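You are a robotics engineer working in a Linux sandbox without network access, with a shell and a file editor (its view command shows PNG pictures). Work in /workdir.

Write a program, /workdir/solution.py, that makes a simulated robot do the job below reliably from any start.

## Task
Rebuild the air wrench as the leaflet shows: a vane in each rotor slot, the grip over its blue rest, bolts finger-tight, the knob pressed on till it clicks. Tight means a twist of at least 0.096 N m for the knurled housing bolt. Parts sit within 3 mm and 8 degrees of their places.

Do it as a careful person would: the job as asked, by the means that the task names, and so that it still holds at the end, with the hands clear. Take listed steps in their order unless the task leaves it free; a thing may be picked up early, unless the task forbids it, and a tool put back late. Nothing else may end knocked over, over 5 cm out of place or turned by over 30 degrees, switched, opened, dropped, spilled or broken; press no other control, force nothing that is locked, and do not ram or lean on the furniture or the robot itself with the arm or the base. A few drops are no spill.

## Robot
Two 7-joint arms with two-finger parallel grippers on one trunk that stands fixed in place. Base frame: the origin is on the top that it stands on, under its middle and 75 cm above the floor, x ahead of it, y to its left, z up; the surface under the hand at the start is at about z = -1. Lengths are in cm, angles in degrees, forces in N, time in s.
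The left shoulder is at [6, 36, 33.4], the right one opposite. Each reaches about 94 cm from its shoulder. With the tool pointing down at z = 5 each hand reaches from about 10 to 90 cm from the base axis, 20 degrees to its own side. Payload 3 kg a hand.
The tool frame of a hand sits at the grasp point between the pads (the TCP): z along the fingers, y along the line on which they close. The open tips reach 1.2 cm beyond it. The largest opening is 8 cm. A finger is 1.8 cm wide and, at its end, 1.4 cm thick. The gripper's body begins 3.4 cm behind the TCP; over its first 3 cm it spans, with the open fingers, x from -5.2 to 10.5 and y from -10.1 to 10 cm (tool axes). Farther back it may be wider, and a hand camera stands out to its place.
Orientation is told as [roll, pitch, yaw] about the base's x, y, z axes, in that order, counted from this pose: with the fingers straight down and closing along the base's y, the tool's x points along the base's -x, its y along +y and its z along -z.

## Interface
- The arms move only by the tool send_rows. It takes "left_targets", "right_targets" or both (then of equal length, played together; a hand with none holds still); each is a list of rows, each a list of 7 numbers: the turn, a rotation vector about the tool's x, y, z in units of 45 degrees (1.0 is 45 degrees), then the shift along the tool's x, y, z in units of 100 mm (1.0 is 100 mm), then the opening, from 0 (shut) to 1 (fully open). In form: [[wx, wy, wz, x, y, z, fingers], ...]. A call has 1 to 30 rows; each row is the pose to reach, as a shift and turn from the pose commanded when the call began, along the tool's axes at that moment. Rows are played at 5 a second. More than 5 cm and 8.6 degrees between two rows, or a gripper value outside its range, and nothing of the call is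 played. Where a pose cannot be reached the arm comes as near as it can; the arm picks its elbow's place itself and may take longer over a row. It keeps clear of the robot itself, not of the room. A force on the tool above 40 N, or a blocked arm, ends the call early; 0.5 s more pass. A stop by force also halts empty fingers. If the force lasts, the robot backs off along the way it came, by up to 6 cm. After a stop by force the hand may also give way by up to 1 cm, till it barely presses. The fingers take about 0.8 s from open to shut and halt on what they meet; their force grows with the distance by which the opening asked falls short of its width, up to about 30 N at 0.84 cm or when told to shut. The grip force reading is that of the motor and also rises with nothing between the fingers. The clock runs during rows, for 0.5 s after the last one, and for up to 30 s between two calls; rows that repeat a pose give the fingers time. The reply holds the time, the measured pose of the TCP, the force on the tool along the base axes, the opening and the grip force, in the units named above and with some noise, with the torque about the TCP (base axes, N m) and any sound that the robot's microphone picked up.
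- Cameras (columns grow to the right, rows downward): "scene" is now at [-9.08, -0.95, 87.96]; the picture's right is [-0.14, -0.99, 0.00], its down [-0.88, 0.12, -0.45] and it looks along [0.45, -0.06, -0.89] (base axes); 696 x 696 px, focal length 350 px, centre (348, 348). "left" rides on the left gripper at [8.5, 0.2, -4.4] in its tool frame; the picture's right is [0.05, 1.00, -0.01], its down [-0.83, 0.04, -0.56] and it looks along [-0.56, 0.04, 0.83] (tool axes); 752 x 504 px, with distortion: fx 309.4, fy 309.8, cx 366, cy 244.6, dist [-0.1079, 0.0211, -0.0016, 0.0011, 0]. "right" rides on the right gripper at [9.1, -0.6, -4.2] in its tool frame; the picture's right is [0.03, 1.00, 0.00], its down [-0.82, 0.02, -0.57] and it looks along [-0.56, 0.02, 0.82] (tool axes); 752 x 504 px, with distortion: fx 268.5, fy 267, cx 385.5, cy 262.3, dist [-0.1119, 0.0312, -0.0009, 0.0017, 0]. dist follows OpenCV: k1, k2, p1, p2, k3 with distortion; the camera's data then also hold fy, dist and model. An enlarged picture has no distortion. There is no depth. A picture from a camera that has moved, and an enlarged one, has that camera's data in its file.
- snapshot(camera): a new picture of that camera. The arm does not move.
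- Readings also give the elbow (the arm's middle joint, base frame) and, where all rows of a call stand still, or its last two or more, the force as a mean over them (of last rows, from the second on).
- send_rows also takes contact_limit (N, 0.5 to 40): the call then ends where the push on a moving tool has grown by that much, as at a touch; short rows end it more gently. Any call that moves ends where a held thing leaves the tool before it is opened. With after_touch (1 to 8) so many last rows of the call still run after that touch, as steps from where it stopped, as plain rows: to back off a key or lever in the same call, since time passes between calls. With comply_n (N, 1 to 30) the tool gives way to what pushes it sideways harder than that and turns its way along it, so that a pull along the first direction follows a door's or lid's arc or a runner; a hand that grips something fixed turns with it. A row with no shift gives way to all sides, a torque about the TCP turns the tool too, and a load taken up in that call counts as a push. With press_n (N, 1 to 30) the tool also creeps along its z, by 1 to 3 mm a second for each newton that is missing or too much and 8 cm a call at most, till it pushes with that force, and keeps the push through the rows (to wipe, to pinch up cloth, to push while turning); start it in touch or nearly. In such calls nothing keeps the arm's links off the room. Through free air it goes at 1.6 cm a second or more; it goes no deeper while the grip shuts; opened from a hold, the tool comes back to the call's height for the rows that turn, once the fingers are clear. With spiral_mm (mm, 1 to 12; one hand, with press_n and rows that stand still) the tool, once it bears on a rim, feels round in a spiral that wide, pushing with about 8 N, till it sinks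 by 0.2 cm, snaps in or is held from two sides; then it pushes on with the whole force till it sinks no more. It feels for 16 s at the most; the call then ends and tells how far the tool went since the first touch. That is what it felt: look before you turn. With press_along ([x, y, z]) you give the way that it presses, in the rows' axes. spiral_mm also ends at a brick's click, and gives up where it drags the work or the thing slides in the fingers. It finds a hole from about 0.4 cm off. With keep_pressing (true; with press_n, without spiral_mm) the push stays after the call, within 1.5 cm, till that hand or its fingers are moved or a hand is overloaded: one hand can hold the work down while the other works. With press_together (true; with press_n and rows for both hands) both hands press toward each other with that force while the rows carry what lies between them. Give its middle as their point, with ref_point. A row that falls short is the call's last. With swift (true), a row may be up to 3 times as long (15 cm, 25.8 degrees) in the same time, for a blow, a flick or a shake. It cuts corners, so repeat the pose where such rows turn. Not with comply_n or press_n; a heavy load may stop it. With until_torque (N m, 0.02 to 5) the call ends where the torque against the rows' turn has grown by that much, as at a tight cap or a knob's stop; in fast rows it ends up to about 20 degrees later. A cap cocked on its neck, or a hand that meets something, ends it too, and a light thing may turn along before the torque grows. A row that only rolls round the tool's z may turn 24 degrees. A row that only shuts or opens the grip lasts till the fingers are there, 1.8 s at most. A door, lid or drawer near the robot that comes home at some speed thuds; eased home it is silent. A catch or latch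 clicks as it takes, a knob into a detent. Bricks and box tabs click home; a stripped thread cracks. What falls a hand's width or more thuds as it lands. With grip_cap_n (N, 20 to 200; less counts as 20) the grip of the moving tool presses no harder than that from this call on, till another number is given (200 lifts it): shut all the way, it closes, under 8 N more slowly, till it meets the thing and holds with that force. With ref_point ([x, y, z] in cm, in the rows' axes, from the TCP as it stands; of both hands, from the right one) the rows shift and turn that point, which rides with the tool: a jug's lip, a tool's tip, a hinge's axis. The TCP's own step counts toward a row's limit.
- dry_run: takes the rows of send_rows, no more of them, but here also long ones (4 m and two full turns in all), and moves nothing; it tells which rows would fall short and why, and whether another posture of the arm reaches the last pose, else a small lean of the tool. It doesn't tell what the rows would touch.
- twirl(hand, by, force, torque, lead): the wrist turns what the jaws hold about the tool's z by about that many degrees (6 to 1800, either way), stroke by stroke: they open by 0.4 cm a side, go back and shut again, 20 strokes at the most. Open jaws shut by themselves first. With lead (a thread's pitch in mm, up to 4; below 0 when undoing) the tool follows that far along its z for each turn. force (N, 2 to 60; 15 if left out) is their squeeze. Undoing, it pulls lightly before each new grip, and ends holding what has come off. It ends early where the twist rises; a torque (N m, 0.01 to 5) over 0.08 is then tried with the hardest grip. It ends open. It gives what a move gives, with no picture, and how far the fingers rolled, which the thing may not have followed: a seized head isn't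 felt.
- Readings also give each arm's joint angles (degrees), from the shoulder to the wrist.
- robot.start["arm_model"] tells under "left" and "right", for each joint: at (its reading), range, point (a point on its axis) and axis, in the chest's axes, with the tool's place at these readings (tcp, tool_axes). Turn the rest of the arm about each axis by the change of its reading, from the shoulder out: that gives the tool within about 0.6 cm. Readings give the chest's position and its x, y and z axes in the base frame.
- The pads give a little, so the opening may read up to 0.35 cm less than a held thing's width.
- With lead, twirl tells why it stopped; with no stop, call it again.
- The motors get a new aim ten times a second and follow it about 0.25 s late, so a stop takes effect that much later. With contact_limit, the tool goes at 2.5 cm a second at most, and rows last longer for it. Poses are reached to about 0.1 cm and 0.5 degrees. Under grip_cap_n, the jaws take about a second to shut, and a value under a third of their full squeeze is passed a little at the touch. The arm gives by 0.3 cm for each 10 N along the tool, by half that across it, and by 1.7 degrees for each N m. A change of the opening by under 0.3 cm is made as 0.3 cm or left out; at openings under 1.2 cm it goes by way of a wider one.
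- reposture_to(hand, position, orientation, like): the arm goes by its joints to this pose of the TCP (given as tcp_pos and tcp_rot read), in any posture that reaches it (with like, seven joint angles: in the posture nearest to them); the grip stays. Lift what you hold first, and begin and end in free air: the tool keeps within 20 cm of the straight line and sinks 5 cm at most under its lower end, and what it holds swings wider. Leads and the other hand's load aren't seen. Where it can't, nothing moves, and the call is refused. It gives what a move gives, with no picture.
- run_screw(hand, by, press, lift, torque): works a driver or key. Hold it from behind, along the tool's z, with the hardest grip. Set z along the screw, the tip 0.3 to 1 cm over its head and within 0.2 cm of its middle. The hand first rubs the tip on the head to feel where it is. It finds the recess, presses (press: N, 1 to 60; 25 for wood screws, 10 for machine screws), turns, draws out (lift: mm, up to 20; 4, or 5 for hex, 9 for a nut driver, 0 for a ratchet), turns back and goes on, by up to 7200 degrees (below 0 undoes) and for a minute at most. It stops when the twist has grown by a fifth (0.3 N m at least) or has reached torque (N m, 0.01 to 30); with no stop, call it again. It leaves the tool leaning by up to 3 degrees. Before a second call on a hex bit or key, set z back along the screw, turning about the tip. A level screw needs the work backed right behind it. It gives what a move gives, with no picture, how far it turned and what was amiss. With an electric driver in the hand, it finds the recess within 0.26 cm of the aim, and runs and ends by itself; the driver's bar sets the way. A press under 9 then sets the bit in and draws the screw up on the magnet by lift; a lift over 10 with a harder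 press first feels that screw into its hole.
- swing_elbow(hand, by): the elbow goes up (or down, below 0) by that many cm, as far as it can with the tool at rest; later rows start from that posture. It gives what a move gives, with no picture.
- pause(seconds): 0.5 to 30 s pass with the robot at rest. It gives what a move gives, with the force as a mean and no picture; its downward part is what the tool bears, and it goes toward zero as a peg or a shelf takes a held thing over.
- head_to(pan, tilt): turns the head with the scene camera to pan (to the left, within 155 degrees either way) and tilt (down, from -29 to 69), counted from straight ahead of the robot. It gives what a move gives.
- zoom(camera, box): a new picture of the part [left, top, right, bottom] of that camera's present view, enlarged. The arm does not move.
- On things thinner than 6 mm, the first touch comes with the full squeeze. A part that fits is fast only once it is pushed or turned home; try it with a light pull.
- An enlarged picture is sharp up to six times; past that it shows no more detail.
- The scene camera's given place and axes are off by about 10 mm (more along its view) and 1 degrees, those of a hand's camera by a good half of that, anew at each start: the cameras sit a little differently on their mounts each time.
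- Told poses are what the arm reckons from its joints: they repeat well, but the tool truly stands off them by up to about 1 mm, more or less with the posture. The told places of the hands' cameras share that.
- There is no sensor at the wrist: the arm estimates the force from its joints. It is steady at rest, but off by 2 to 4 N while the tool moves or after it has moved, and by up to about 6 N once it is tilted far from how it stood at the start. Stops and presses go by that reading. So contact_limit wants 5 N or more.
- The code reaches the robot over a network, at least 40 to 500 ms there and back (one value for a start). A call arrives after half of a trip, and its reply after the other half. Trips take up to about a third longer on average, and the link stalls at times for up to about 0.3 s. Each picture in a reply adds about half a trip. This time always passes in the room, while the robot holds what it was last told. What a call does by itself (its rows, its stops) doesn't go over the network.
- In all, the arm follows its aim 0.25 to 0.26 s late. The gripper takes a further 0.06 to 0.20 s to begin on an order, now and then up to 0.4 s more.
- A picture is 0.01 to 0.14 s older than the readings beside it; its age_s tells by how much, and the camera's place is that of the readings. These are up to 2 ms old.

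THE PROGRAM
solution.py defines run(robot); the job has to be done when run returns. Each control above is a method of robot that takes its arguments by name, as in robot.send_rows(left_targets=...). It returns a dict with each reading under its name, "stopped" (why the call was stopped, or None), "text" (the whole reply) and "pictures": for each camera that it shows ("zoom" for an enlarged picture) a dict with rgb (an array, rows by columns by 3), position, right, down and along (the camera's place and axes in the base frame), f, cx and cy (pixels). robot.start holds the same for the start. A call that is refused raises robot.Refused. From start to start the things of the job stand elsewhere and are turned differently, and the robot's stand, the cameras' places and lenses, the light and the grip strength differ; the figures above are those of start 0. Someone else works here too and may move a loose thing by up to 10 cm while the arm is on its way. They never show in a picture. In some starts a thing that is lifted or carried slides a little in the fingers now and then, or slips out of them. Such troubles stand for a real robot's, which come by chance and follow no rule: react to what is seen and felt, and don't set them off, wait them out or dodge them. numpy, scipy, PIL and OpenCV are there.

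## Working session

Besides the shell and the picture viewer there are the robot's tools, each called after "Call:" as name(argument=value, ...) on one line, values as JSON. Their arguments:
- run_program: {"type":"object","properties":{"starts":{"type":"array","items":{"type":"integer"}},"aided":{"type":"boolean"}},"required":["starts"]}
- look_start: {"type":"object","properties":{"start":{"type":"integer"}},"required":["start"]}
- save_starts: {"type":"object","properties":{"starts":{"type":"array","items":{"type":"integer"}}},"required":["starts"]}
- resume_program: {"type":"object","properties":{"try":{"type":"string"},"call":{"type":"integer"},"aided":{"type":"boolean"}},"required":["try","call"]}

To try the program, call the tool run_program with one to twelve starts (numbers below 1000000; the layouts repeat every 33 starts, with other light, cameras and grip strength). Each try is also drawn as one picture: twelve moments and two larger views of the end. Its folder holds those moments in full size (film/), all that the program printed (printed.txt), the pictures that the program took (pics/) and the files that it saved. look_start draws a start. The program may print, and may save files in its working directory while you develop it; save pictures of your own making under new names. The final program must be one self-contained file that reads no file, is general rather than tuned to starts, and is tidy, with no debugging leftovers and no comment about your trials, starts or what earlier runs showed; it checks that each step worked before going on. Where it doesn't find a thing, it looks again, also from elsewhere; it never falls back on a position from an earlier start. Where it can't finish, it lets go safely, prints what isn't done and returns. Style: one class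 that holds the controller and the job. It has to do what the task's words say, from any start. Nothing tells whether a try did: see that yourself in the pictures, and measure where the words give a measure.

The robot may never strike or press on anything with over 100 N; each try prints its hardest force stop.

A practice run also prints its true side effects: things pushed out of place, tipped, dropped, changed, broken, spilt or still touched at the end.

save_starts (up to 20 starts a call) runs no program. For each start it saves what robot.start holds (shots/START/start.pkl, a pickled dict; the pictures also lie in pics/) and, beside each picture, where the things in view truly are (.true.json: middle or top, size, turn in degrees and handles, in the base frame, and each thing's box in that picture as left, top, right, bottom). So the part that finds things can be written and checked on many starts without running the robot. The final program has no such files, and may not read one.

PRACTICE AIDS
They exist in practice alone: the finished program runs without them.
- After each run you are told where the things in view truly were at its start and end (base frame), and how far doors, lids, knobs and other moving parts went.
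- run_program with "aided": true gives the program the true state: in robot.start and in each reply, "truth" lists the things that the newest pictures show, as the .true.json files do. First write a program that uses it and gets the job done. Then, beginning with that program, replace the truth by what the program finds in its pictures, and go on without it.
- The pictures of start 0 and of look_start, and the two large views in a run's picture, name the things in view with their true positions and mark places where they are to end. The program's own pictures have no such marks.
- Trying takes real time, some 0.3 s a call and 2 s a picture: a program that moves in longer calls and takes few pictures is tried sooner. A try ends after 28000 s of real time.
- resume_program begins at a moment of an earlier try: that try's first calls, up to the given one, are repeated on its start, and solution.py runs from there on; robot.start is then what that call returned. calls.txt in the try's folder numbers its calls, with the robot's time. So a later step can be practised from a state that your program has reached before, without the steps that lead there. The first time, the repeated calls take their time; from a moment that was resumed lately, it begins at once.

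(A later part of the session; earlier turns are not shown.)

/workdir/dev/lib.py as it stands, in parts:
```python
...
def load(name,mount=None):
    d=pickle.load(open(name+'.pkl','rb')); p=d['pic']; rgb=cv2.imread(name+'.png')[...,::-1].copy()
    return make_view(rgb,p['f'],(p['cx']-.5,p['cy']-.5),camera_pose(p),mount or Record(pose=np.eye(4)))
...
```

```bash
cd /workdir; cat src/c_vision.py
```

```text
# ---------------------------------------------------------------- pictures
# A view stands at told.pose @ mount.pose: where the robot says, mended by the calibration.

def make_view(rgb, f, centre, told, mount):
    pixels = rgb[::5, ::5].reshape(-1, 3) + 6.0
    grey = np.median(pixels[np.argsort(np.ptp(pixels, axis=1) / pixels.max(1))[:len(pixels) * 2 // 3]], 0)
    return Record(rgb=rgb, tone=20 * np.sqrt(rgb.astype(np.float32) + 8), f=f, centre=np.array(centre),
                  told=Record(pose=told), mount=mount, grey=grey)


def camera_pose(picture):
    T = pose(*picture['position'])
    T[:3, :3] = Rotation.from_matrix(np.array([picture[k] for k in ('right', 'down', 'along')]).T).as_matrix()
    return T


def eye_of(view):
    return view.told.pose @ view.mount.pose


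def project(view, points):
    q = apply(inv(eye_of(view)), points)
    return view.f * q[..., :2] / np.maximum(q[..., 2:], 0.1) + view.centre


def on_plane(view, pixels, z):
    C = eye_of(view)
    rays = np.c_[(pixels - view.centre) / view.f, np.ones(len(pixels))] @ C[:3, :3].T
    return C[:3, 3] + rays * (z - C[2, 3]) / rays[:, 2:]


def sample(image, pixels, how=cv2.INTER_LINEAR):
    return cv2.remap(image, pixels.astype(np.float32), None, how)


def stitch(tiles, f=1500):
    spans = np.array([(np.array([[0, 0], t.rgb.shape[1::-1]]) - t.centre) / t.f for t in tiles]) * f
    centre = -spans.min((0, 1))
    size = tuple(int(n) - 2 for n in spans.max((0, 1)) + centre)
    total = weight = 0
    for t in tiles:
        warp = np.c_[np.eye(2) * f / t.f, centre - t.centre * f / t.f]
        fade = np.outer(*(np.bartlett(n + 2)[1:-1] for n in t.rgb.shape[:2])).astype(np.float32)
        total = total + cv2.warpAffine(t.rgb * fade[..., None], warp, size)
        weight = weight + cv2.warpAffine(fade, warp, size)
    rgb = (total / (weight[..., None] + 1e-12)).round().astype(np.uint8)
    return make_view(rgb, f, centre, tiles[0].told.pose, tiles[0].mount)


def is_colour(rgb, grey, name):
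    """Which pixels have the named colour, judged against the grey of the bench."""
    if name == 'not_red':
        return ~is_colour(rgb, grey, 'red')
    hue, saturation, value = cv2.split(cv2.cvtColor((rgb + np.float32(6)) / np.float32(grey), cv2.COLOR_RGB2HSV))
    if name in ('dark', 'black'):
        return (value < (0.72 if name == 'dark' else 0.5)) & (saturation < 0.4)
    if name == 'steel':
        return saturation < 0.3
    usual, spread, least = dict(red=(7, 23, 0.27), orange=(22, 24, 0.42), yellow=(43, 21, 0.27), wood=(38, 30, 0.17),
                                teal=(186, 22, 0.27), blue=(214, 22, 0.27))[name]
    return (abs(wrap(hue - usual)) < spread) & (saturation > least)


def coloured(view, points, name):
    return is_colour(sample(view.rgb, project(view, points)[None]), view.grey, name).mean()


def colour_share(views, kind, T):
    return float(np.mean([coloured(view, apply(T, points), name) for view in views for name, points in kind.colours.items()] or 1))


def edge_profiles(view, P, directions, reach, by_colour):
    """Looks across each model edge and rates the picture's edges that lie within reach of it."""
    C = eye_of(view)
    uv = project(view, P)
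    inside = ((uv > 4) & (uv < np.array(view.rgb.shape[1::-1]) - 5)).all(1)
    if inside.sum() < 3:
        return None
    P, uv = P[inside], uv[inside]
    scale = view.f / ((P - C[:3, 3]) @ C[:3, 2])
    along = (project(view, P + 0.01 * directions[inside]) - uv) / 0.01
    length = np.minimum(norm(along, axis=1) / scale, 1)
    along = unit(along)
    across = along[:, ::-1] * (-1, 1)
    span = max(reach * scale.mean(), 2.0)
    step = max(0.25, span / 60)
    offsets = np.arange(-span - 7, span + 7, step)
    pixels = uv[:, None] + across[:, None] * offsets[:, None]
    strips = np.array([sample(view.tone, pixels + k * along[:, None], cv2.INTER_CUBIC) for k in range(-2, 3)])
    if by_colour:
        grey = unit(np.sqrt(view.grey))
        strips = 0.7 * (strips - (strips @ grey)[..., None] * grey)
    sharp, soft = (norm(gaussian_filter1d(strips.mean(0), blur / step, axis=1, order=1, mode='nearest'), axis=2) / step
                   for blur in (0.9, 3))
    slope = 1.6 * np.maximum(sharp - soft, 0)
    askew = norm(gaussian_filter1d(strips[3:].sum(0) - strips[:2].sum(0), 0.9 / step, axis=1), axis=2) / 6
    rating = slope ** 2 / (slope ** 2 + 12 * askew ** 2 + 9)
    rating[:, 1:-1] *= (sharp[:, 1:-1] > sharp[:, :-2]) & (sharp[:, 1:-1] >= sharp[:, 2:])
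    rating[:, abs(offsets) > span + 3] = 0
    best = np.argsort(-rating, axis=1)[:, :8]
    pull = np.c_[across, -(across * (uv - view.centre)).sum(1) / view.f] * scale[:, None] @ C[:3, :3].T
    return Record(points=P, pull=pull, offsets=offsets[best], rating=np.take_along_axis(rating, best, 1),
                  length=length, span=np.full(len(P), span))


def loose(owner, shift, turn, about=None):
    """Lets fit() move a pose by about this much, along and about the axes of a given frame."""
    spread = np.r_[np.broadcast_to(shift, 3), np.broadcast_to(turn, 3)] + 1e-5
    return Record(owner=owner, spread=spread, frame=np.eye(4) if about is None else inv(owner.pose) @ about)


def fit(views, parts, freedoms, reach, hiders=()):
    """Moves the freed poses until the parts' edges lie on the pictures' edges.

    Leaves with each part its support: the share of its edges that is borne out, in all and by each picture.
    """
    stiffness = np.concatenate([f.spread for f in freedoms]) ** -2.0
    moved = np.zeros(len(stiffness))
    edges = {}
    for span in [*np.geomspace(reach, 0.03, max(2, int(np.log2(reach / 0.03)) + 1)), 0.03]:
        strips, rows, owners = [], [], []
        for part in parts:
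            part.support, part.supports = 0.0, np.zeros(len(views))
        for number, view in enumerate(views):
            C = eye_of(view)
            for index, part in enumerate(parts):
                if (id(view), index) not in edges or any(f.owner is part for f in freedoms):
                    others = [h for h in hiders if h is not part]
                    edges[id(view), index] = seen_edges(part.kind.shape, part.pose, C[:3, 3], others)
                P, directions = edges[id(view), index]
                bare = P[:, 2] > part.buried
                strip = edge_profiles(view, P[bare], directions[bare], max(span, part.kind.roughness),
                                      by_colour=part.kind is VANE and span > 0.11)
                if strip is None:
                    continue
                J = np.zeros((len(strip.points), len(stiffness)))
                for k, f in enumerate(freedoms):
                    if any(f.owner is o for o in (part, view.told, view.mount)):
                        W = (C if f.owner is view.mount else f.owner.pose) @ f.frame
                        lever = np.radians(np.cross(strip.points - W[:3, 3], strip.pull))
                        sign = 1 if f.owner is part else -1
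                        J[:, 6 * k:6 * k + 6] = sign * np.c_[strip.pull @ W[:3, :3], lever @ W[:3, :3]]
                strips.append(strip)
                rows.append(J)
                owners.append(np.full(len(J), index * len(views) + number))
        if not strips:
            return
        J, owners = np.vstack(rows), np.concatenate(owners)
        offsets, rating, length, spans = (np.concatenate([getattr(s, k) for s in strips])
                                          for k in ('offsets', 'rating', 'length', 'span'))
        step = np.zeros(len(stiffness))
        for narrowing in np.geomspace(0.7, 0.17, 20):
            width = np.maximum(spans * narrowing, 0.8)
            gaps = offsets - (J @ step)[:, None]
            odds = rating * np.exp(-0.5 * (gaps / width[:, None]) ** 2)
            total = odds.sum(1)
            weight = length * total / (total + 0.3) / (1 + width ** 2)
            gaps = (odds * gaps).sum(1) / (total + 1e-9)
            step += np.linalg.solve(J.T @ (J * weight[:, None]) + np.diag(stiffness),
                                    J.T @ (weight * gaps) - stiffness * (moved + step))
        moved += step
        for f, s in zip(freedoms, step.reshape(-1, 6)):
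            f.owner.pose = f.owner.pose @ f.frame @ twist(s[:3], s[3:]) @ inv(f.frame)
        borne, shown = (np.bincount(owners, w, len(parts) * len(views)).reshape(len(parts), -1)
                        for w in (length * odds.max(1), length))
        for part, some, all_ in zip(parts, borne, shown):
            part.support, part.supports = some.sum() / (all_.sum() + 3), some / (all_ + 3)


def best_fit(views, part, starts, freedom, hiders):
    """Fits a part from several starts, and from more of them the less the pictures bear it out."""
    best = 0.0, part.pose
    for count, part.pose in enumerate(starts):
        fit(views, [part], [freedom], 0.4, hiders)
        best = max(best, (part.support + 0.05 * (count == 0), part.pose), key=lambda b: b[0])
        if count >= 4 and best[0] > 0.5 - 0.003 * count:
            break
    part.pose = best[1]
    fit(views, [part], [freedom], 0.1, hiders)
    if part.kind in KEYED and lean_of(part.pose) < 45:
        best = part.support, part.pose
        find_turn(views, part)
        fit(views, [part], [freedom], 0.1, hiders)
        part.support, part.pose = max(best, (part.support - 0.005, part.pose), key=lambda b: b[0])


def find_turn(views, part):
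    """Turns a round part about its axis to where its holes or slots show, and notes how clearly they do."""
    P, directions = seen_edges(part.kind.shape, np.eye(4), np.array([0, 0, 60.0]))
    telling = abs((unit(P * (1, 1, 0)) * directions).sum(1)) > 0.3
    telling &= P[:, 2] > P[telling, 2].max() - 0.05
    turns = np.array([part.pose @ pose(yaw=a) for a in np.arange(-part.kind.period / 2, part.kind.period / 2, 0.5)])
    P, Q = apply(turns, P[telling]), apply(turns, P[telling] + 0.01 * directions[telling])
    scores = []
    for view in views:
        uv = project(view, P)
        across = unit(project(view, Q) - uv)[..., ::-1] * (-1, 1)
        across *= max(1.0, 0.04 * view.f / norm(eye_of(view)[:3, 3] - part.pose[:3, 3]))
        tone = cv2.GaussianBlur(view.tone, (0, 0), 1)
        contrast = norm(sample(tone, uv + across) - sample(tone, uv - across), axis=2)
        scores.append((contrast / (contrast + 15)).mean(1))
    best = np.argmax(sum(scores))
    part.pose, part.clarity = turns[best], max(score[best] for score in scores)


def edge_rays(view, mask, z, cell):
    """The rays to the edges within a mask, and the planes through the eye in which those edges lie."""
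    C = eye_of(view)
    zoom = min(1.0, 1.3 * (C[2, 3] - z) / view.f / cell)
    tone = cv2.GaussianBlur(cv2.resize(view.tone, None, fx=zoom, fy=zoom, interpolation=cv2.INTER_AREA), (0, 0), 0.7)
    gx, gy = (cv2.Scharr(tone, cv2.CV_32F, *order).astype(np.int16) for order in ((1, 0), (0, 1)))
    mask = cv2.resize(mask.astype(np.uint8), tone.shape[1::-1], interpolation=cv2.INTER_NEAREST)
    v, u = np.nonzero(cv2.Canny(gx, gy, 90, 170, L2gradient=True) * mask)
    channel = np.hypot(gx[v, u], gy[v, u]).argmax(1)
    across = unit(np.c_[gx[v, u, channel], gy[v, u, channel]].astype(float))
    xy = ((np.c_[u, v] + 0.5) / zoom - 0.5 - view.centre) / view.f
    planes = (unit(np.c_[across, -(across * xy).sum(1)]) @ C[:3, :3].T).astype(np.float32)
    rays = np.c_[xy, np.ones(len(xy))] @ C[:3, :3].T
    return Record(eye=C[:3, 3], planes=planes, slopes=rays[:, :2] / np.minimum(rays[:, 2:], -0.2))


def vote(views, masks, kind, poses, cell, buried, play):
    """Lets the edges within the masks vote for where over the bench each of the poses may be.

    With much play in height, each picture votes by itself, and the height is where the pictures agree.
    """
    z, margin = poses[0][2, 3], norm(kind.shape.edges[:, :3], axis=1).max() + 1
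    sights = [edge_rays(view, mask, z, cell) for view, mask in zip(views, masks)]
    ground = np.vstack([s.eye[:2] + s.slopes * (z - s.eye[2]) for s in sights])
    if len(ground) < 10:
        return []
    corner, centre = ground.min(0) - margin, np.median(ground, 0)
    size = ((ground.max(0) + margin - corner) / cell).astype(int)

    def tally(sight, T):
        eye = sight.eye - (*centre, 0)
        P, directions = seen_edges(kind.shape, T, eye, every=1 + len(kind.shape.edges) // 300)
        P, directions = P[P[:, 2] > buried], directions[P[:, 2] > buried]
        slant = norm(np.cross(directions, unit(eye - P)), axis=1)
        i, j = np.nonzero(abs(sight.planes @ (directions / slant[:, None]).T.astype(np.float32)) < 0.16)
        cells = ((sight.eye[:2] + sight.slopes[i] * (P[j, 2:] - sight.eye[2]) - P[j, :2] - corner) / cell).astype(int)
        on_grid = ((cells >= 0) & (cells < size)).all(1)
        votes = np.bincount(np.ravel_multi_index(cells[on_grid].T, size), slant[j[on_grid]] / slant.sum(), size.prod())
        return cv2.GaussianBlur(votes.reshape(size).astype(np.float32), (5, 5), 0.8)

    def peaks(votes):
        for _ in range(min(3 + 250 // len(poses), 60)):
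            _, score, _, (b, a) = cv2.minMaxLoc(votes)
            yield score, corner + cell * np.array([a + 0.5, b + 0.5])
            cv2.circle(votes, (b, a), int(0.8 / cell), 0, -1)

    def votes_for(places, level, eye, votes):
        spots = eye[:2] + (places - eye)[:, :2] * (eye[2] - level) / (eye[2] - places[:, 2:])
        return votes[tuple(np.clip((spots - corner) / cell, 0, size - 1).astype(int).T)]

    found = []
    for T in poses:
        x, y, level = apply(T, (0, 0, kind.height / 2))
        T = pose(-x, -y) @ T
        tallies = [tally(sight, T) for sight in sights]
        if play < 1 or len(views) == 1:
            found += [(score, pose(*spot) @ T) for score, spot in peaks(sum(tallies))]
            continue
        for sight, votes in zip(sights, tallies):
            for _, spot in peaks(votes.copy()):
                ray = sight.eye - (*spot, level)
                places = (*spot, level) + np.outer(np.arange(-play, play, cell / 2), ray / ray[2])
                scores = np.prod([votes_for(places, level, s.eye, v) for s, v in zip(sights, tallies)], 0)
                found.append((scores.max(), pose(*places[scores.argmax()] - (0, 0, level)) @ T))
    return sorted(found, key=lambda f: -f[0])


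def make_part(kind, T):
    return Record(kind=kind, pose=T, buried=-np.inf, support=0.0, score=0.0, clarity=1.0)


def middle(part):
    return apply(part.pose, (0, 0, part.kind.height / 2))


def skin(part):
    return apply(part.pose, part.kind.shape.skin)


def overlap(part, others):
    """The share of a part's edges that would lie within other things."""
    points = apply(part.pose, part.kind.shape.edges[::3, :3]) + (0, 0, 0.25)
    return sum(p.kind.shape.has(apply(inv(p.pose), points)).mean() for p in others if p is not part and norm(middle(p) - middle(part)) < 16)


def surroundings(part):
    """Points around what shows of a part."""
    points = apply(part.pose, part.kind.shape.edges[:, :3])
    return (thinned(points[points[:, 2] > part.buried], 0.5)[:, None] + ring(1.2, 0)).reshape(-1, 3)


def settle(views, part, reach, play, hiders):
    """Fits a part that rests on the bench or on something else. With much play in height, it may also lean any way."""
    lean = 10 if play >= 1 and len(views) > 1 else 6 if part.kind is HOUSING else 3 if part.kind in THIN or lean_of(part.pose) > 3 else 0.5
    frame = pose(*middle(part))
    spread = (1, 1, max(play, 0.2 * (part.kind is HOUSING))), (lean, lean, 10)
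    fit(views, [part], [loose(part, *spread, frame)], reach, hiders)
    if part.kind is HOUSING:
        turn = max((0, 120, 240), key=lambda a: colour_share(views, HOUSING, part.pose @ pose(yaw=a)) + 0.1 * (a == 0))
        part.pose = part.pose @ pose(yaw=turn)
    if part.kind in KEYED:
        if abs(part.pose[2, 2]) > 0.7:
            find_turn(views, part)
        else:
            fit(views, [part], [loose(part, 0.05, (0.5, 0.5, 20))], 0.4, hiders)
        fit(views, [part], [loose(part, *spread, frame)], 0.15, hiders)


def all_turns(kind, rests, bench):
    poses = []
    for rest in rests:
        if 45 < lean_of(rest) < 135:
            yaws = range(0, 360, 4 if kind in THIN else 6)
        elif kind in (FRONT, REAR, CYLINDER):
            yaws = range(0, 360, 45 if kind is CYLINDER else 360)
        else:
            yaws = range(0, kind.period or 1, 12 if kind in (VANE, ROTOR) else 2 if kind in (RACK, BLOCK) else 6)
        poses += [pose(z=bench, yaw=a) @ rest for a in yaws]
    return poses


def tumbles(kind, height):
    """Poses that point every way, with their middle at that height."""
    step, poses = 9 if kind in THIN else 15, []
    spins = range(0, kind.period, 20 if kind is not VANE else 30) if kind in (VANE, ROTOR, COVER, HOUSING) else (0,)
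    for lean in range(0, 91 if kind.reversible else 181, step):
        for yaw in np.linspace(0, 360, int(360 / step * np.sin(np.radians(lean))) + 1, endpoint=False):
            poses += [pose(z=height, yaw=yaw, pitch=lean) @ pose(z=-kind.height / 2, yaw=spin) for spin in spins]
    return poses


def search(views, masks, kind, poses, cell, tries, buried=-np.inf, play=0.05, likelihood=lambda part: 1, hiders=()):
    """The likeliest places of a kind of part within the masks, the best first."""
    seeds, found = [], []
    votes = [(score * likelihood(make_part(kind, T)), T) for score, T in vote(views, masks, kind, poses, cell, buried, play)[:1500]]
    for score, T in sorted(votes, key=lambda v: -v[0]):
        if any(norm(T[:3, 3] - S[:3, 3]) < 0.6 and norm(T[:3, 2] - S[:3, 2]) < 0.3
               and (kind not in (NOSE, HOUSING, VANE) or norm(T[:3, 0] - S[:3, 0]) < 0.3) for S in seeds):
            continue
        if score and colour_share(views, kind, T) > 0.3:
            seeds.append(T)
        if len(seeds) == tries:
            break
    for T in seeds:
        part = make_part(kind, T)
        part.buried = buried
        settle(views, part, max(2 * cell, 0.25, 0.4 * (play >= 1)), play, hiders)
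        part.score = part.supports.prod() ** (1 / len(views)) * colour_share(views, kind, part.pose) * likelihood(part)
        found.append(part)
    distinct = []
    for part in sorted(found, key=lambda p: -p.score):
        if all(norm(middle(part) - middle(other)) > 1.5 for other in distinct):
            distinct.append(part)
    return distinct


def patch(view, points):
    """The part of a picture that the hull of the points covers."""
    mask = np.zeros(view.rgb.shape[:2], np.uint8)
    ahead = points[apply(inv(eye_of(view)), points)[:, 2] > 3]
    if len(ahead):
        cv2.fillConvexPoly(mask, cv2.convexHull(np.clip(project(view, ahead), -3e4, 3e4).astype(np.int32)), 1)
    return mask > 0


def outline(view, points, margin=0.25):
    """The part of a picture that a close swarm of points covers."""
    mask = np.zeros(view.rgb.shape[:2], np.uint8)
    u, v = np.clip(project(view, points), 0, np.array(mask.shape[::-1]) - 1).T
    mask[v.astype(int), u.astype(int)] = 1
    return grow(mask, margin * view.f / norm(eye_of(view)[:3, 3] - points.mean(0))) > 0


def grow(image, radius):
    size = 2 * int(round(radius)) + 1
    return cv2.dilate(image, cv2.getStructuringElement(cv2.MORPH_ELLIPSE, (size, size)))


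def zones_of(kind, views, masks, bench):
    """The masks, cut down to the colour that a kind of part has."""
    for name in {'red', 'orange', 'wood'} & set(kind.colours):
        masks = [mask & (grow(is_colour(view.rgb, view.grey, name).astype(np.uint8), 0.4 * view.f / (eye_of(view)[2, 3] - bench)) > 0)
                 for view, mask in zip(views, masks)]
    return masks


def find_parts(views, masks, wanted, bench, holder=None):
    """Finds the wanted kinds on the bench or in a holder, the plainest first, so that their edges cannot mislead later on."""
    found = []
    cell = max(0.08, 2 * (eye_of(views[0])[2, 3] - bench) / views[0].f)
    for kind in (BLOCK, RACK, HOUSING, COVER, CYLINDER, FRONT, REAR, BEARING, KNOB, ROTOR, VANE, BOLT, PIN):
        count = sum(k is kind for k in wanted)
        for rests in (kind.rests[:1], [] if holder else kind.rests[1:]):
            if not count or not rests:
                continue
            poses, buried = all_turns(kind, rests, bench), bench + holder.kind.height + 0.1 if holder else -np.inf
            if kind is VANE and holder:
                poses = [raised(T, 0.55) for T in poses if abs(wrap(yaw_of(T) - yaw_of(holder.pose), 180)) > 75]
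            for part in search(views, zones_of(kind, views, masks, bench), kind, poses, cell, 8 + 3 * count, buried)[:count]:
                if part.score > (0.24 if len(views) > 1 else 0.29):
                    found.append(part)
                    masks = [mask & ~outline(view, skin(part)) for view, mask in zip(views, masks)]
                    count -= 1
    return found


def end_contrast(views, part):
    """How plainly a thin part stops at both its ends, as a mere edge of something bigger would not."""
    steps, contrasts = np.array([0.35, 0.5, 0.65]), []
    for end in (0, part.kind.height):
        sides = np.array([apply(part.pose, lattice((-0.1, 0.1), (-0.1, 0.1), end + way * steps)) for way in (-1, 1)])
        tones = np.array([sample(view.tone, project(view, sides)) for view in views])
        in_picture = tones.max(3).min((1, 2)) > 57
        contrasts.append((norm(tones[:, 0] - tones[:, 1], axis=2).mean(1) * in_picture).mean())
    return min(contrasts)


def flank_contrast(views, vane):
    """How much redder a vane is than what lies on either side of it, as a mere strip of wood would not be."""
    spine, gains = apply(vane.pose, lattice(0, 0, np.linspace(0.4, 3.9, 12))), []
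    for view in views:
        aside = 0.8 * unit(np.cross(vane.pose[:3, 2], eye_of(view)[:3, 3] - middle(vane)))
        rgb = (sample(view.rgb, project(view, np.array([spine - aside, spine, spine + aside]))) + 6.0) / view.grey
        left, own, right = np.median(rgb[..., 0] / rgb.sum(2), 1)
        gains.append(own - max(left, right))
    return np.mean(gains)


def plainness(views, part):
    ends = end_contrast(views, part) / 40 if part.kind in THIN else 1
    return np.clip(min(ends, flank_contrast(views, part) / 0.08 if part.kind is VANE else 1), 0, 1)


def find_stray(views, masks, kind, bench, likelihood):
    """Finds a part that may lie on the bench, lean on something or lie on top of it."""
    zones, found = zones_of(kind, views, masks, bench), []
    on_top = [T for level in np.arange(1.2, 16, 1.8) for T in all_turns(kind, kind.rests, bench + level)]
    anyhow = [(poses, 1.3) for poses in (tumbles(kind, bench + 1.3), on_top, tumbles(kind, bench + 3.7))] * (len(views) > 1)
    for poses, play in [(all_turns(kind, [rest], bench), 0.05) for rest in kind.rests] + anyhow:
        found += search(views, zones, kind, poses, 0.12, 14, play=play, likelihood=lambda part: likelihood(part) * plainness(views, part))
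        if any(part.score > 0.55 for part in found):
            break
    return sorted(found, key=lambda part: -part.score)[:1]


def odd_spots(view, mask, bench, before=None):
    """Places on the bench where the mask holds the most sharp edges, or the most that an earlier picture lacks."""
    now, then = (norm(cv2.GaussianBlur(v.tone, (0, 0), 1) - cv2.GaussianBlur(v.tone, (0, 0), 3), axis=2) for v in (view, before or view))
    if before:
        now -= grow(cv2.resize(then, now.shape[::-1]), 2)
    busy, pixels = cv2.GaussianBlur(np.clip(now - 8, 0, 10) * mask, (0, 0), 20), []
    for _ in range(4):
        pixels.append(cv2.minMaxLoc(busy)[3])
        cv2.circle(busy, pixels[-1], 100, 0, -1)
    return list(on_plane(view, np.array(pixels), bench))


def find_leaflet(view, bench):
    """The corners of the standing leaflet, from the long bright edge on which it stands."""
    x, y = np.meshgrid(np.arange(-16, 14, 0.2), np.arange(-55, 55, 0.25), indexing='ij')
    light = cv2.GaussianBlur(view.tone.mean(2), (0, 0), 1.5)
    best = 0, None
    for yaw in np.arange(-30, 30, 0.4):
        T = pose(54, 0, bench, yaw)
        flat = sample(light, project(view, apply(T, np.stack([x, y, 0 * x], -1))))
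        rise = np.minimum(flat[3:-1], flat[4:]) - flat[:-4]
        rise = np.where(rise > 14, np.minimum(rise, 60), -250)
        total = np.cumsum(rise, 1)
        run = total - np.minimum.accumulate(total, 1)
        row, end = np.unravel_index(run.argmax(), run.shape)
        start = total[row, :end + 1].argmin()
        if 30 < y[0, end] - y[0, start] < 55 and run[row, end] > best[0]:
            width = y[0, end] - y[0, start]
            best = run[row, end], apply(T, [(x[row, 0] + back * width, side, up * width)
                                            for back, up in ((-0.008, 0), (0.23, 0.65), (0.475, 0))
                                            for side in (y[0, start] - 0.5, y[0, end] + 0.5)])
    return best[1]


def find_wood(view, mask, bench):
    """Points that cover the wooden things: as high over each spot as their outline allows."""
    wood = cv2.morphologyEx((is_colour(cv2.blur(view.rgb, (3, 3)), view.grey, 'wood') & mask).astype(np.uint8),
                            cv2.MORPH_OPEN, np.ones((3, 3)))
    wood = cv2.morphologyEx(wood, cv2.MORPH_CLOSE, np.ones((21, 21)))
    wood = cv2.morphologyEx(wood, cv2.MORPH_OPEN, np.ones((17, 17)))
    grid = np.stack(np.meshgrid(np.arange(0, 70, 0.15), np.arange(-60, 60, 0.15), bench), -1)[:, :, 0]
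    levels = np.linspace(0.7, 3.1, 5)
    filled = np.cumprod([sample(wood, project(view, grid + (0, 0, z))) for z in levels], 0).sum(0).astype(int)
    return grid[filled > 0] + np.outer(levels[np.minimum(filled[filled > 0], 4)], (0, 0, 1))
```

```bash
cd /workdir; python3 - <<'E'
import pickle,glob,os
for d in sorted(glob.glob('shots/*'),key=lambda s:int(s.split('/')[1])):
    s=pickle.load(open(d+'/start.pkl','rb'))
    p=s['pictures']['scene']
    print(d, int(d.split('/')[1])%33, [round(x) for x in p['position']], p['f'], p['rgb'].shape, [k for k in s if 'head' in k], [ (round(s['pictures'][h]['f']), s['pictures'][h]['rgb'].shape[:2]) for h in ('left','right')], 'dist' in p)
s=pickle.load(open('shots/20/start.pkl','rb'))
print({k:v for k,v in s.items() if k not in('pictures','arm_model','text')})
print(s['text'])
E
```

```text
shots/0 0 [-9, -1, 88] 350.0 (696, 696, 3) ['head pan, tilt'] [(309, (504, 752)), (268, (504, 752))] False
shots/1 1 [-9, 0, 88] 317.4 (696, 696, 3) ['head pan, tilt'] [(240, (504, 752)), (274, (504, 752))] False
shots/2 2 [-9, -2, 88] 291.9 (696, 696, 3) ['head pan, tilt'] [(242, (504, 752)), (258, (504, 752))] False
shots/3 3 [-10, 1, 88] 290.8 (696, 696, 3) ['head pan, tilt'] [(266, (504, 752)), (367, (504, 752))] False
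shots/4 4 [-9, 0, 88] 289.1 (696, 696, 3) ['head pan, tilt'] [(289, (504, 752)), (262, (504, 752))] False
shots/5 5 [-10, 0, 87] 347.2 (696, 696, 3) ['head pan, tilt'] [(256, (504, 752)), (286, (504, 752))] False
shots/6 6 [-9, -1, 88] 271.4 (696, 696, 3) ['head pan, tilt'] [(236, (504, 752)), (289, (504, 752))] False
shots/7 7 [-9, -2, 88] 275.8 (696, 696, 3) ['head pan, tilt'] [(258, (504, 752)), (235, (504, 752))] False
shots/8 8 [-9, 0, 88] 353.6 (696, 696, 3) ['head pan, tilt'] [(276, (504, 752)), (279, (504, 752))] False
shots/9 9 [-9, -2, 88] 261.0 (696, 696, 3) ['head pan, tilt'] [(302, (504, 752)), (386, (504, 752))] False
shots/10 10 [-9, -1, 88] 296.1 (696, 696, 3) ['head pan, tilt'] [(270, (504, 752)), (292, (504, 752))] False
shots/11 11 [-9, 0, 88] 269.6 (696, 696, 3) ['head pan, tilt'] [(272, (504, 752)), (262, (504, 752))] False
shots/12 12 [-9, 1, 88] 296.3 (696, 696, 3) ['head pan, tilt'] [(286, (504, 752)), (296, (504, 752))] False
shots/13 13 [-10, -1, 87] 361.3 (696, 696, 3) ['head pan, tilt'] [(264, (504, 752)), (250, (504, 752))] False
shots/14 14 [-9, 0, 88] 342.0 (696, 696, 3) ['head pan, tilt'] [(297, (504, 752)), (285, (504, 752))] False
shots/15 15 [-10, 0, 87] 294.4 (696, 696, 3) ['head pan, tilt'] [(321, (504, 752)), (288, (504, 752))] False
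shots/16 16 [-10, 1, 87] 352.0 (696, 696, 3) ['head pan, tilt'] [(265, (504, 752)), (272, (504, 752))] False
shots/17 17 [-9, 0, 88] 327.0 (696, 696, 3) ['head pan, tilt'] [(263, (504, 752)), (301, (504, 752))] False
shots/18 18 [-9, 0, 88] 297.1 (696, 696, 3) ['head pan, tilt'] [(335, (504, 752)), (266, (504, 752))] False
shots/19 19 [-10, -1, 88] 293.2 (696, 696, 3) ['head pan, tilt'] [(283, (504, 752)), (275, (504, 752))] False
shots/20 20 [-32, -153, 136] 956.1 (696, 696, 3) [] [(282, (504, 752)), (253, (504, 752))] False
shots/33 0 [-9, -1, 88] 296.1 (696, 696, 3) ['head pan, tilt'] [(331, (504, 752)), (248, (504, 752))] False
shots/35 2 [-9, -1, 88] 284.3 (696, 696, 3) ['head pan, tilt'] [(246, (504, 752)), (248, (504, 752))] False
shots/36 3 [-9, 1, 88] 350.8 (696, 696, 3) ['head pan, tilt'] [(328, (504, 752)), (274, (504, 752))] False
shots/37 4 [-9, 0, 88] 303.4 (696, 696, 3) ['head pan, tilt'] [(270, (504, 752)), (305, (504, 752))] False
shots/38 5 [-9, 0, 88] 345.2 (696, 696, 3) ['head pan, tilt'] [(239, (504, 752)), (277, (504, 752))] False
shots/39 6 [-9, -2, 88] 354.9 (696, 696, 3) ['head pan, tilt'] [(272, (504, 752)), (236, (504, 752))] False
shots/40 7 [-9, -2, 88] 299.5 (696, 696, 3) ['head pan, tilt'] [(288, (504, 752)), (238, (504, 752))] False
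shots/41 8 [-9, 1, 88] 276.0 (696, 696, 3) ['head pan, tilt'] [(269, (504, 752)), (273, (504, 752))] False
shots/43 10 [-9, -1, 88] 317.8 (696, 696, 3) ['head pan, tilt'] [(300, (504, 752)), (294, (504, 752))] False
shots/53 20 [-9, -1, 88] 329.2 (696, 696, 3) ['head pan, tilt'] [(278, (504, 752)), (280, (504, 752))] False
shots/54 21 [-9, 0, 88] 303.5 (696, 696, 3) ['head pan, tilt'] [(261, (504, 752)), (247, (504, 752))] False
shots/55 22 [-10, 2, 87] 315.0 (696, 696, 3) ['head pan, tilt'] [(255, (504, 752)), (253, (504, 752))] False
shots/56 23 [-9, 2, 88] 320.8 (696, 696, 3) ['head pan, tilt'] [(265, (504, 752)), (238, (504, 752))] False
shots/57 24 [-9, 0, 88] 281.5 (696, 696, 3) ['head pan, tilt'] [(277, (504, 752)), (238, (504, 752))] False
shots/58 25 [-9, 0, 88] 263.3 (696, 696, 3) ['head pan, tilt'] [(293, (504, 752)), (254, (504, 752))] False
shots/59 26 [-8, -134, 104] 928.6 (696, 696, 3) [] [(257, (504, 752)), (288, (504, 752))] False
shots/86 20 [-9, -1, 88] 290.9 (696, 696, 3) ['head pan, tilt'] [(238, (504, 752)), (236, (504, 752))] False
shots/119 20 [-10, -1, 87] 327.7 (696, 696, 3) ['head pan, tilt'] [(289, (504, 752)), (233, (504, 752))] False
shots/152 20 [-9, -1, 88] 261.8 (696, 696, 3) ['head pan, tilt'] [(341, (504, 752)), (287, (504, 752))] False
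{'stopped': None, 'clock': 0.0, 'left_tcp_pos': [61.41, 15.65, 36.66], 'left_tcp_rot': [0.0, 0.0, 0.0], 'left_ft_force': [0.0, 0.0, 0.0], 'left_wrist_torque': [0.0, 0.0, 0.0], 'left_finger_gap': 7.99, 'left_gripper_force': 0.0, 'left_joint angles': [12.3, 6.0, 8.2, 105.8, -0.9, 68.2, 20.8], 'left_elbow': [16.9, 32.4, 63.99], 'right_tcp_pos': [57.24, -36.03, 24.03], 'right_tcp_rot': [0.0, 0.1, 0.1], 'right_ft_force': [0.0, 0.0, 0.0], 'right_wrist_torque': [0.0, 0.0, 0.0], 'right_finger_gap': 7.99, 'right_gripper_force': 0.1, 'right_joint angles': [0.6, 0.9, -0.6, 132.0, 0.0, 47.2, -0.1], 'right_elbow': [14.79, -36.01, 64.89], 'chest position': [-0.01, 0.0, 33.42], 'chest axes': [[1.0, 0.0, 0.0], [0.0, 1.0, 0.0], [0.0, 0.0, 1.0]]}
clock: 0.0
left_tcp_pos: [61.41, 15.65, 36.66]
left_tcp_rot: [0.0, 0.0, 0.0]
left_ft_force: [0.0, 0.0, 0.0]
left_wrist_torque: [0.0, 0.0, 0.0]
left_finger_gap: 7.99
left_gripper_force: 0.0
left_joint angles: [12.3, 6.0, 8.2, 105.8, -0.9, 68.2, 20.8]
left_elbow: [16.9, 32.4, 63.99]
right_tcp_pos: [57.24, -36.03, 24.03]
right_tcp_rot: [0.0, 0.1, 0.1]
right_ft_force: [0.0, 0.0, 0.0]
right_wrist_torque: [0.0, 0.0, 0.0]
right_finger_gap: 7.99
right_gripper_force: 0.1
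right_joint angles: [0.6, 0.9, -0.6, 132.0, 0.0, 47.2, -0.1]
right_elbow: [14.79, -36.01, 64.89]
chest position: [-0.01, 0.0, 33.42]
chest axes: [[1.0, 0.0, 0.0], [0.0, 1.0, 0.0], [0.0, 0.0, 1.0]]
```

```bash
cd /workdir; cat src/a_geometry.py; grep -n "self.head\|overview\|first_view" src/*.py
```

```text
"""Rebuilds the air wrench in the order of its leaflet.

Every part is known by its shape. The shapes are found in the pictures by their edges, picked up
with a grip that suits both the bench and the seat, measured again in the hand by two cameras,
lowered by touch and looked at once more. Lengths are in cm, angles in degrees.
"""
from types import SimpleNamespace as Record

import cv2
import numpy as np
from numpy.linalg import inv, norm
from scipy.ndimage import gaussian_filter1d, maximum_filter1d
from scipy.optimize import least_squares
from scipy.spatial.transform import Rotation


# ---------------------------------------------------------------- poses

def pose(x=0.0, y=0.0, z=0.0, yaw=0.0, pitch=0.0, roll=0.0):
    T = np.eye(4)
    T[:3, :3] = Rotation.from_euler('xyz', [roll, pitch, yaw], degrees=True).as_matrix()
    T[:3, 3] = x, y, z
    return T


def twist(shift, turn):
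    T = pose(*shift)
    T[:3, :3] = Rotation.from_rotvec(np.radians(turn)).as_matrix()
    return T


def turn_of(T):
    return np.degrees(Rotation.from_matrix(T[..., :3, :3]).as_rotvec())


def yaw_of(T):
    return np.degrees(np.arctan2(T[..., 1, 0] - T[..., 0, 1], T[..., 0, 0] + T[..., 1, 1]))


def lean_of(T):
    return np.degrees(np.arccos(np.clip(T[..., 2, 2], -1, 1)))


def wrap(angle, period=360):
    return (angle + period / 2) % period - period / 2


def raised(T, height):
    T = T.copy()
    T[..., 2, 3] += height
    return T


def between(A, B, share):
    step = inv(A) @ B
    return A @ twist(share * step[:3, 3], share * turn_of(step))


def apply(T, points):
    points = np.asarray(points, float)
    if T.ndim == 2:
        return points @ T[:3, :3].T + T[:3, 3]
    return points @ T[:, :3, :3].transpose(0, 2, 1) + T[:, None, :3, 3]


def miss(T, goal, point):
    """How far sideways a point that rides on T is from where it would be at the goal; turns count too."""
    off = T @ inv(goal)
    return max(norm((apply(off, point) - point)[:2]), norm(turn_of(off)) / 14)


def alike(A, B, tolerance=0.35):
    return abs(A - B)[:3, :3].max() < tolerance and norm((A - B)[:3, 3]) < 10


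def unit(v):
    return v / (norm(v, axis=-1, keepdims=True) + 1e-12)


def lattice(xs, ys, zs):
    return np.stack(np.meshgrid(xs, ys, zs), -1).reshape(-1, 3)


def polar(radius, angle):
    return radius * np.cos(np.radians(angle)), radius * np.sin(np.radians(angle))


# ---------------------------------------------------------------- shapes
# A shape tells which points lie in it and lists its edges as rows of point, direction and
# radius. A row with a radius lies on an axis and stands for the outline of the drum around it.

def circle(radius, z, at=(0, 0)):
    x, y = polar(1, np.linspace(0, 360, int(20 + 18 * radius), endpoint=False))
    return np.c_[at[0] + radius * x, at[1] + radius * y, z + 0 * x, -y, x, 0 * x, 0 * x]


def line(a, b, radius=0.0, spacing=0.35):
    a, b = np.array(a, float), np.array(b, float)
    count = int(1.5 + norm(b - a) / spacing)
    points = a + (np.arange(count)[:, None] + 0.5) / count * (b - a)
    return np.c_[points, np.tile([*unit(b - a), radius], (count, 1))]


def lathe(*profile, at=(0, 0)):
    """A turned shape, from (radius, z) pairs that run upward."""
    radii, heights = np.array(profile, float).T
    edges = [circle(r, z, at) for r, z in profile]
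    for (r, low), (r_next, high) in zip(profile, profile[1:]):
        if r == r_next:
            edges += [line((*at, low), (*at, high), side * r, 0.15) for side in (-1, 1)]

    def has(P):
        return (P[:, 0] - at[0]) ** 2 + (P[:, 1] - at[1]) ** 2 < np.interp(P[:, 2], heights, radii, 0, 0) ** 2
    return Record(has=has, edges=np.vstack(edges))


def prism(outline, low, high, frame=np.eye(4), spacing=0.35):
    outline = np.array(outline, float)
    corner, grain = outline.min(0) - 0.1, np.ptp(outline, axis=0).max() / 1500
    stencil = np.zeros(((outline.max(0) + 0.1 - corner) / grain).astype(int)[::-1], np.uint8)
    cv2.fillPoly(stencil, [((outline - corner) / grain).astype(np.int32)], 1)
    edges = np.vstack([line(*ends, spacing=spacing) for a, b in zip(outline, np.roll(outline, -1, 0))
                       for ends in (((*a, low), (*b, low)), ((*a, high), (*b, high)), ((*a, low), (*a, high)))])
    edges[:, :6] = np.c_[apply(frame, edges[:, :3]), edges[:, 3:6] @ frame[:3, :3].T]

    def has(P):
        P = apply(inv(frame), P)
        u, v = np.clip((P[:, :2] - corner) / grain, 0, np.array(stencil.shape[::-1]) - 1).astype(int).T
        return (stencil[v, u] > 0) & (P[:, 2] >= low) & (P[:, 2] <= high)
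    return Record(has=has, edges=edges)


def box(x0, x1, y0, y1, z0, z1, spacing=0.35):
    return prism([(x0, y0), (x1, y0), (x1, y1), (x0, y1)], z0, z1, spacing=spacing)


def solid(add=(), cut=(), paint=(), rough=()):
    """Joins shapes. Painted lines count as edges; rough shapes take up room but give no edges."""
    corners = np.vstack([s.edges[:, :3] for s in (*add, *rough)])
    low, high = corners.min(0) - 0.2, corners.max(0) + 0.2

    def has(points):
        inside = ((points > low) & (points < high)).all(-1)
        P = points[inside]
        filled = np.any([s.has(P) for s in (*add, *rough)], 0)
        for s in cut:
            filled &= ~s.has(P)
        inside[inside] = filled
        return inside

    edges = np.vstack([np.zeros((0, 7))] + [s.edges for s in (*add, *cut)])
    a = unit(np.cross(edges[:, 3:6], (0.31, 0.17, 0.93)))
    b = np.cross(edges[:, 3:6], a)
    x, y = polar(0.02, np.arange(0, 360, 10)[:, None, None])
    filled = has(edges[:, :3] + x * a + y * b).mean(0)
    sharp = (filled > 0.1) & (filled < 0.92) & (abs(filled - 0.5) > 0.07)
    grid = np.stack(np.meshgrid(*(np.arange(p, q, 0.17) for p, q in zip(low, high))), -1)
    full = has(grid)
    skin = full & ~np.all([np.roll(full, s, axis) for s in (-1, 1) for axis in range(3)], 0)
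    return Record(has=has, edges=np.vstack([edges[sharp | (edges[:, 6] != 0)], *paint]),
                  skin=np.vstack([grid[skin], edges[sharp, :3], *(s.edges[:, :3] for s in rough)]))


def seen_edges(shape, T, eye, hiders=(), every=1):
    """The edge points of a shape at T that can be seen from the eye, with their directions."""
    edges = shape.edges[::every]
    own_eye = apply(inv(T), eye)
    out = unit(np.cross(edges[:, 3:6], own_eye - edges[:, :3])) * np.sign(edges[:, 6:])
    P = edges[:, :3] + abs(edges[:, 6:]) * out
    seen = (edges[:, 6] == 0) | (shape.has(P - 0.02 * out) & ~shape.has(P + 0.02 * out))
    steps = np.r_[0.04, 0.08, np.arange(0.13, 2, 0.1), np.arange(2, 13, 0.25)][:, None, None]
    seen &= ~shape.has(P + steps * unit(own_eye - P)).any(0)
    P, directions = apply(T, P[seen]), edges[seen, 3:6] @ T[:3, :3].T
    for other in hiders:
        Q, other_eye = apply(inv(other.pose), P), apply(inv(other.pose), eye)
        seen = ~other.kind.shape.has(Q + steps[4:] * unit(other_eye - Q)).any(0)
        P, directions = P[seen], directions[seen]
    return P, directions
src/d_robot.py:17:        self.head = Record(name='scene', lens=robot.start['pictures']['scene'], mount=Record(pose=np.eye(4)))
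src/d_robot.py:26:        self.leaflet = self.nose = self.wood = self.first_view = self.at_seat = None
src/d_robot.py:227:    def overview(self):
src/d_robot.py:231:        lens = self.head.lens
src/d_robot.py:233:        return stitch([self.enlarged(self.head, np.clip(centre + f * np.array([u - 0.22, v - 0.22, u + 0.22, v + 0.22]), 0, size))
src/d_robot.py:297:        if view.mount is self.head.mount:
src/d_robot.py:319:        view = self.overview()
src/d_robot.py:330:        self.head.mount.pose = inv(eye) @ pose(*self.nose.pose[:3, 3], yaw_of(self.nose.pose) - yaw_of(in_picture)) \
src/d_robot.py:332:        fit([view], [self.nose, make_part(BASE_PLATES, np.eye(4))], [loose(self.head.mount, 1.5, 1.5)], 1.5)
src/d_robot.py:334:        self.first_view = view
src/d_robot.py:419:        view = self.overview()
src/d_robot.py:423:            changes = odd_spots(view, self.open_bench(view, 1), self.bench, self.first_view)
src/e_job.py:672:                    self.take_stock(self.overview())
```

```bash
cd /workdir; cd dev; ./tw 049 | cut -c1-900; sed -n '/def reach_round/,$p' ../src/e_job.py
```

```text
20 
21  | T T T Th 6(1,27) 9(1,27)  | T T T Th 14(1,27) 2(1,29)  | T T T Th 2(1,29) 3(1,29) 
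22  | T T T T T T T 3(3,27) 3(3,27)  | T 
23  | T T T Th 2(3,3) 3(3,3)  | T T T T T?  | Th 2(2,3) -(2,3) 3(2,3)  | T T T Th 8(2,3) 4(3,3) 
24  | T T T T Th 4(1,29) 3(2,29)  | T T T T Th 3(1,29) 3(1,29)  | T T T T Th 15(3,26) 3(2,29) 
25  | T T T T T T T 2(0,29) 2(1,29)  | T T T Th -(2,29) 3(1,29) 3(1,29)  | T T T T T Th -(5,29) 5(1,29) 3(2,29) 
26  | T T T Th 2(1,29) 8(3,29)  | T T T Th 4(1,29) 6(3,29)  | T T T Th 5(3,29) 4(4,29) 
    def reach_round(self, hand, H):
        if not self.travel(hand, raised(H, 3), gap=2.4) or not self.move(hand, H, pace=0.5, contact_limit=TOUCH):
            raise LookupError('the fingers did not get to the bolt')
        self.steady(hand, H, H[:3, 3])

    def run_down(self, hand, H):
        """Twirls a bolt until it turns hard. Tells whether nothing else got in the way."""
        for _ in range(7):
            self.reach_round(hand, H)
            self.reading = self.robot.twirl(hand=hand.name, by=600, force=15, lead=BOLT_LEAD)
            hand.aim, hand.gap = self.measured(hand), 2.4
            if self.reading['stopped']:
                return 'too hard' in self.reading['stopped']
        return True

    def snug(self, hand, H):
        """Turns a bolt on with the hardest grip. Tells whether it has twice borne the twist."""
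        self.reach_round(hand, H)
        stops = 0
        for torque in np.linspace(*BOLT_TWISTS, 8):
            self.move(hand, H @ pose(yaw=25))
            self.move(hand, hand.aim, gap=0)
            self.send(hand, [H @ pose(yaw=a) for a in range(23, -26, -2)], until_torque=float(torque))
            stops += 'torque' in (self.reading['stopped'] or '')
            self.move(hand, hand.aim, gap=2.4)
            if stops == 2:
                return True
        return False

    def tighten(self, bolt):
        """Runs a bolt down, with the fingers above the cover's hub, and then makes it tight with a deep grip."""
        head, cover_top = apply(bolt.pose, (0, 0, 8.9)), self.nose.pose[2, 3] + 7.2
        x, y, _ = head - self.nose.pose[:3, 3]
        pinches = [(hand, pose(*head[:2], cover_top + 1.45, np.degrees(np.arctan2(y, x)) + a)) for hand in self.hands for a in (0, 180)]
        hand, deep = min(pinches, key=lambda pinch: 4 * strain(*pinch) + (pinch[0].post is not None)
                         + 2 * sum(way.hand is pinch[0] and alike(way.pick, pinch[1]) for way in self.tried_ways))
        self.tried_ways.append(Record(hand=hand, pick=deep))
        self.watch(self.other(hand))
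        tight = self.run_down(hand, raised(deep, 1)) and self.snug(hand, deep)
        self.move(hand, raised(hand.aim, 3), raised(deep, 6), pace=1.5)
        if not self.measure_seated(hand, bolt, pose(*head[:2], cover_top - 8)) or not tight:
            raise LookupError('a bolt is not tight')
        self.tight.append(bolt)

    def withdraw(self):
        """Empties the hands, lifts them clear and parks them in an easy posture."""
        for hand in self.hands:
            hand.aim = self.measured(hand)
            if hand.load:
                self.park(self.other(hand))
                H, taken = hand.load.home @ inv(hand.load.pose), hand.load.taken
                self.set_down(hand, taken if abs(H - taken)[2].max() < 0.2 else H)
            elif hand.post is None:
                self.move(hand, raised(hand.aim, 5), pace=1)
        for hand in sorted(self.hands, key=lambda hand: hand.post is None):
            self.park(hand, unwind=True)

    def persist(self, step, *arguments):
        """Tries a step again and again, each time from a fresh posture and in another way."""
        self.tried_ways, troubles = [], []
        for self.parking in PARKING:
            try:
                if troubles:
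                    self.withdraw()
                if troubles and self.holders:
                    self.take_stock(self.overview())
                return step(*arguments)
            except (LookupError, ValueError, cv2.error, self.robot.Refused) as trouble:
                troubles.append(trouble)
        raise RuntimeError(troubles[-1])

    def work(self):
        if self.nose is None:
            self.persist(self.get_to_know_the_bench)
        for kind in ORDER[len(self.placed):]:
            if not self.placed or kind is HOUSING:
                self.persist(self.make_room)
            for bolt in self.placed[-3:] if kind is KNOB else []:
                self.persist(self.tighten, bolt)
            self.persist(self.install, kind)
        for hand in self.hands:
            self.park(hand)

    def give_up(self, trouble):
        steps = [f'fit the {kind.name}' for kind in ORDER[len(self.placed):]] + ['tighten a bolt'] * (3 - len(self.tight))
        print(f'Stopped: {trouble}. Not done: {", ".join(steps) or "park the arms"}.')
        try:
            self.persist(self.withdraw)
        except RuntimeError as second_trouble:
            print(f'The arms are not parked: {second_trouble}.')


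def run(robot):
    mechanic = Mechanic(robot)
    try:
        mechanic.work()
    except RuntimeError as trouble:
        mechanic.give_up(trouble)
```

```bash
cd /workdir/dev; grep -n "twirl\|TROUBLE\|Error\|REFUSED" ../runs/049_start22/log.txt | cut -c1-260 | head -70
```

```text
148:[563 1213s] TROUBLE LookupError('the rotor is not in the fingers')
164:[637 1431s] TROUBLE LookupError('the rotor has been drawn into the open')
207:[874 1789s] TROUBLE LookupError('the rotor does not go in')
221:[948 1898s] TROUBLE LookupError('the rotor is not in the fingers')
289:[1317 2380s] TROUBLE LookupError('the cylinder does not go in')
340:[1608 2737s] TROUBLE LookupError('the cylinder does not go in')
394:[1905 3093s] TROUBLE LookupError('the cylinder does not go in')
444:[2191 3441s] TROUBLE LookupError('the cylinder does not go in')
490:[2440 3762s] TROUBLE LookupError('the cylinder does not go in')
538:[2708 4096s] TROUBLE LookupError('the cylinder does not go in')
582:[2953 4399s] TROUBLE LookupError('the cylinder does not go in')
624:[3188 4677s] TROUBLE LookupError('the cylinder does not go in')
797:[4101 5731s]    twirl left {'hand': 'left', 'by': 600, 'force': 15, 'lead': 0.8} [37.01, 6.61, 15.55] F [0.3, 3.5, -1.2] gap 2.18 None {'fingers rolled': 600.0, 'strokes': 5}
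798:[4108 5779s]    twirl left {'hand': 'left', 'by': 600, 'force': 15, 'lead': 0.8} [37.0, 6.6, 15.39] F [-1.1, 0.1, 0.7] gap 2.18 None {'fingers rolled': 600.0, 'strokes': 5}
799:[4113 5826s]    twirl left {'hand': 'left', 'by': 600, 'force': 15, 'lead': 0.8} [36.99, 6.62, 15.38] F [-0.4, 2.1, 0.7] gap 2.18 None {'fingers rolled': 600.0, 'strokes': 5}
800:[4120 5874s]    twirl left {'hand': 'left', 'by': 600, 'force': 15, 'lead': 0.8} [37.01, 6.62, 15.57] F [-2.6, 3.4, 1.0] gap 2.11 None {'fingers rolled': 539.0, 'strokes': 9}
801:[4127 5948s]    twirl left {'hand': 'left', 'by': 600, 'force': 15, 'lead': 0.8} [36.99, 6.67, 15.53] F [1.6, 3.4, 0.5] gap 2.16 None {'fingers rolled': 600.0, 'strokes': 8}
802:[4136 6016s]    twirl left {'hand': 'left', 'by': 600, 'force': 15, 'lead': 0.8} [36.99, 6.6, 15.53] F [-0.2, 1.5, -1.4] gap 2.14 None {'fingers rolled': 600.0, 'strokes': 6}
803:[4144 6073s]    twirl left {'hand': 'left', 'by': 600, 'force': 15, 'lead': 0.8} [36.97, 6.62, 15.55] F [1.9, 2.5, -1.3] gap 2.16 None {'fingers rolled': 600.0, 'strokes': 7}
808:[4171 6161s]    twirl left {'hand': 'left', 'by': 600, 'force': 15, 'lead': 0.8} [40.53, 11.65, 15.49] F [-1.1, 2.2, 1.1] gap 2.11 None {'fingers rolled': 600.0, 'strokes': 4}
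809:[4171 6199s] TROUBLE TimeoutError('dev cap') Traceback (most recent call last):
829:    if _time.time() - _ST.t0 > _CAP: raise TimeoutError('dev cap')
831:TimeoutError: dev cap
866:    if _time.time() - _ST.t0 > _CAP: raise TimeoutError('dev cap')
868:TimeoutError: dev cap
```

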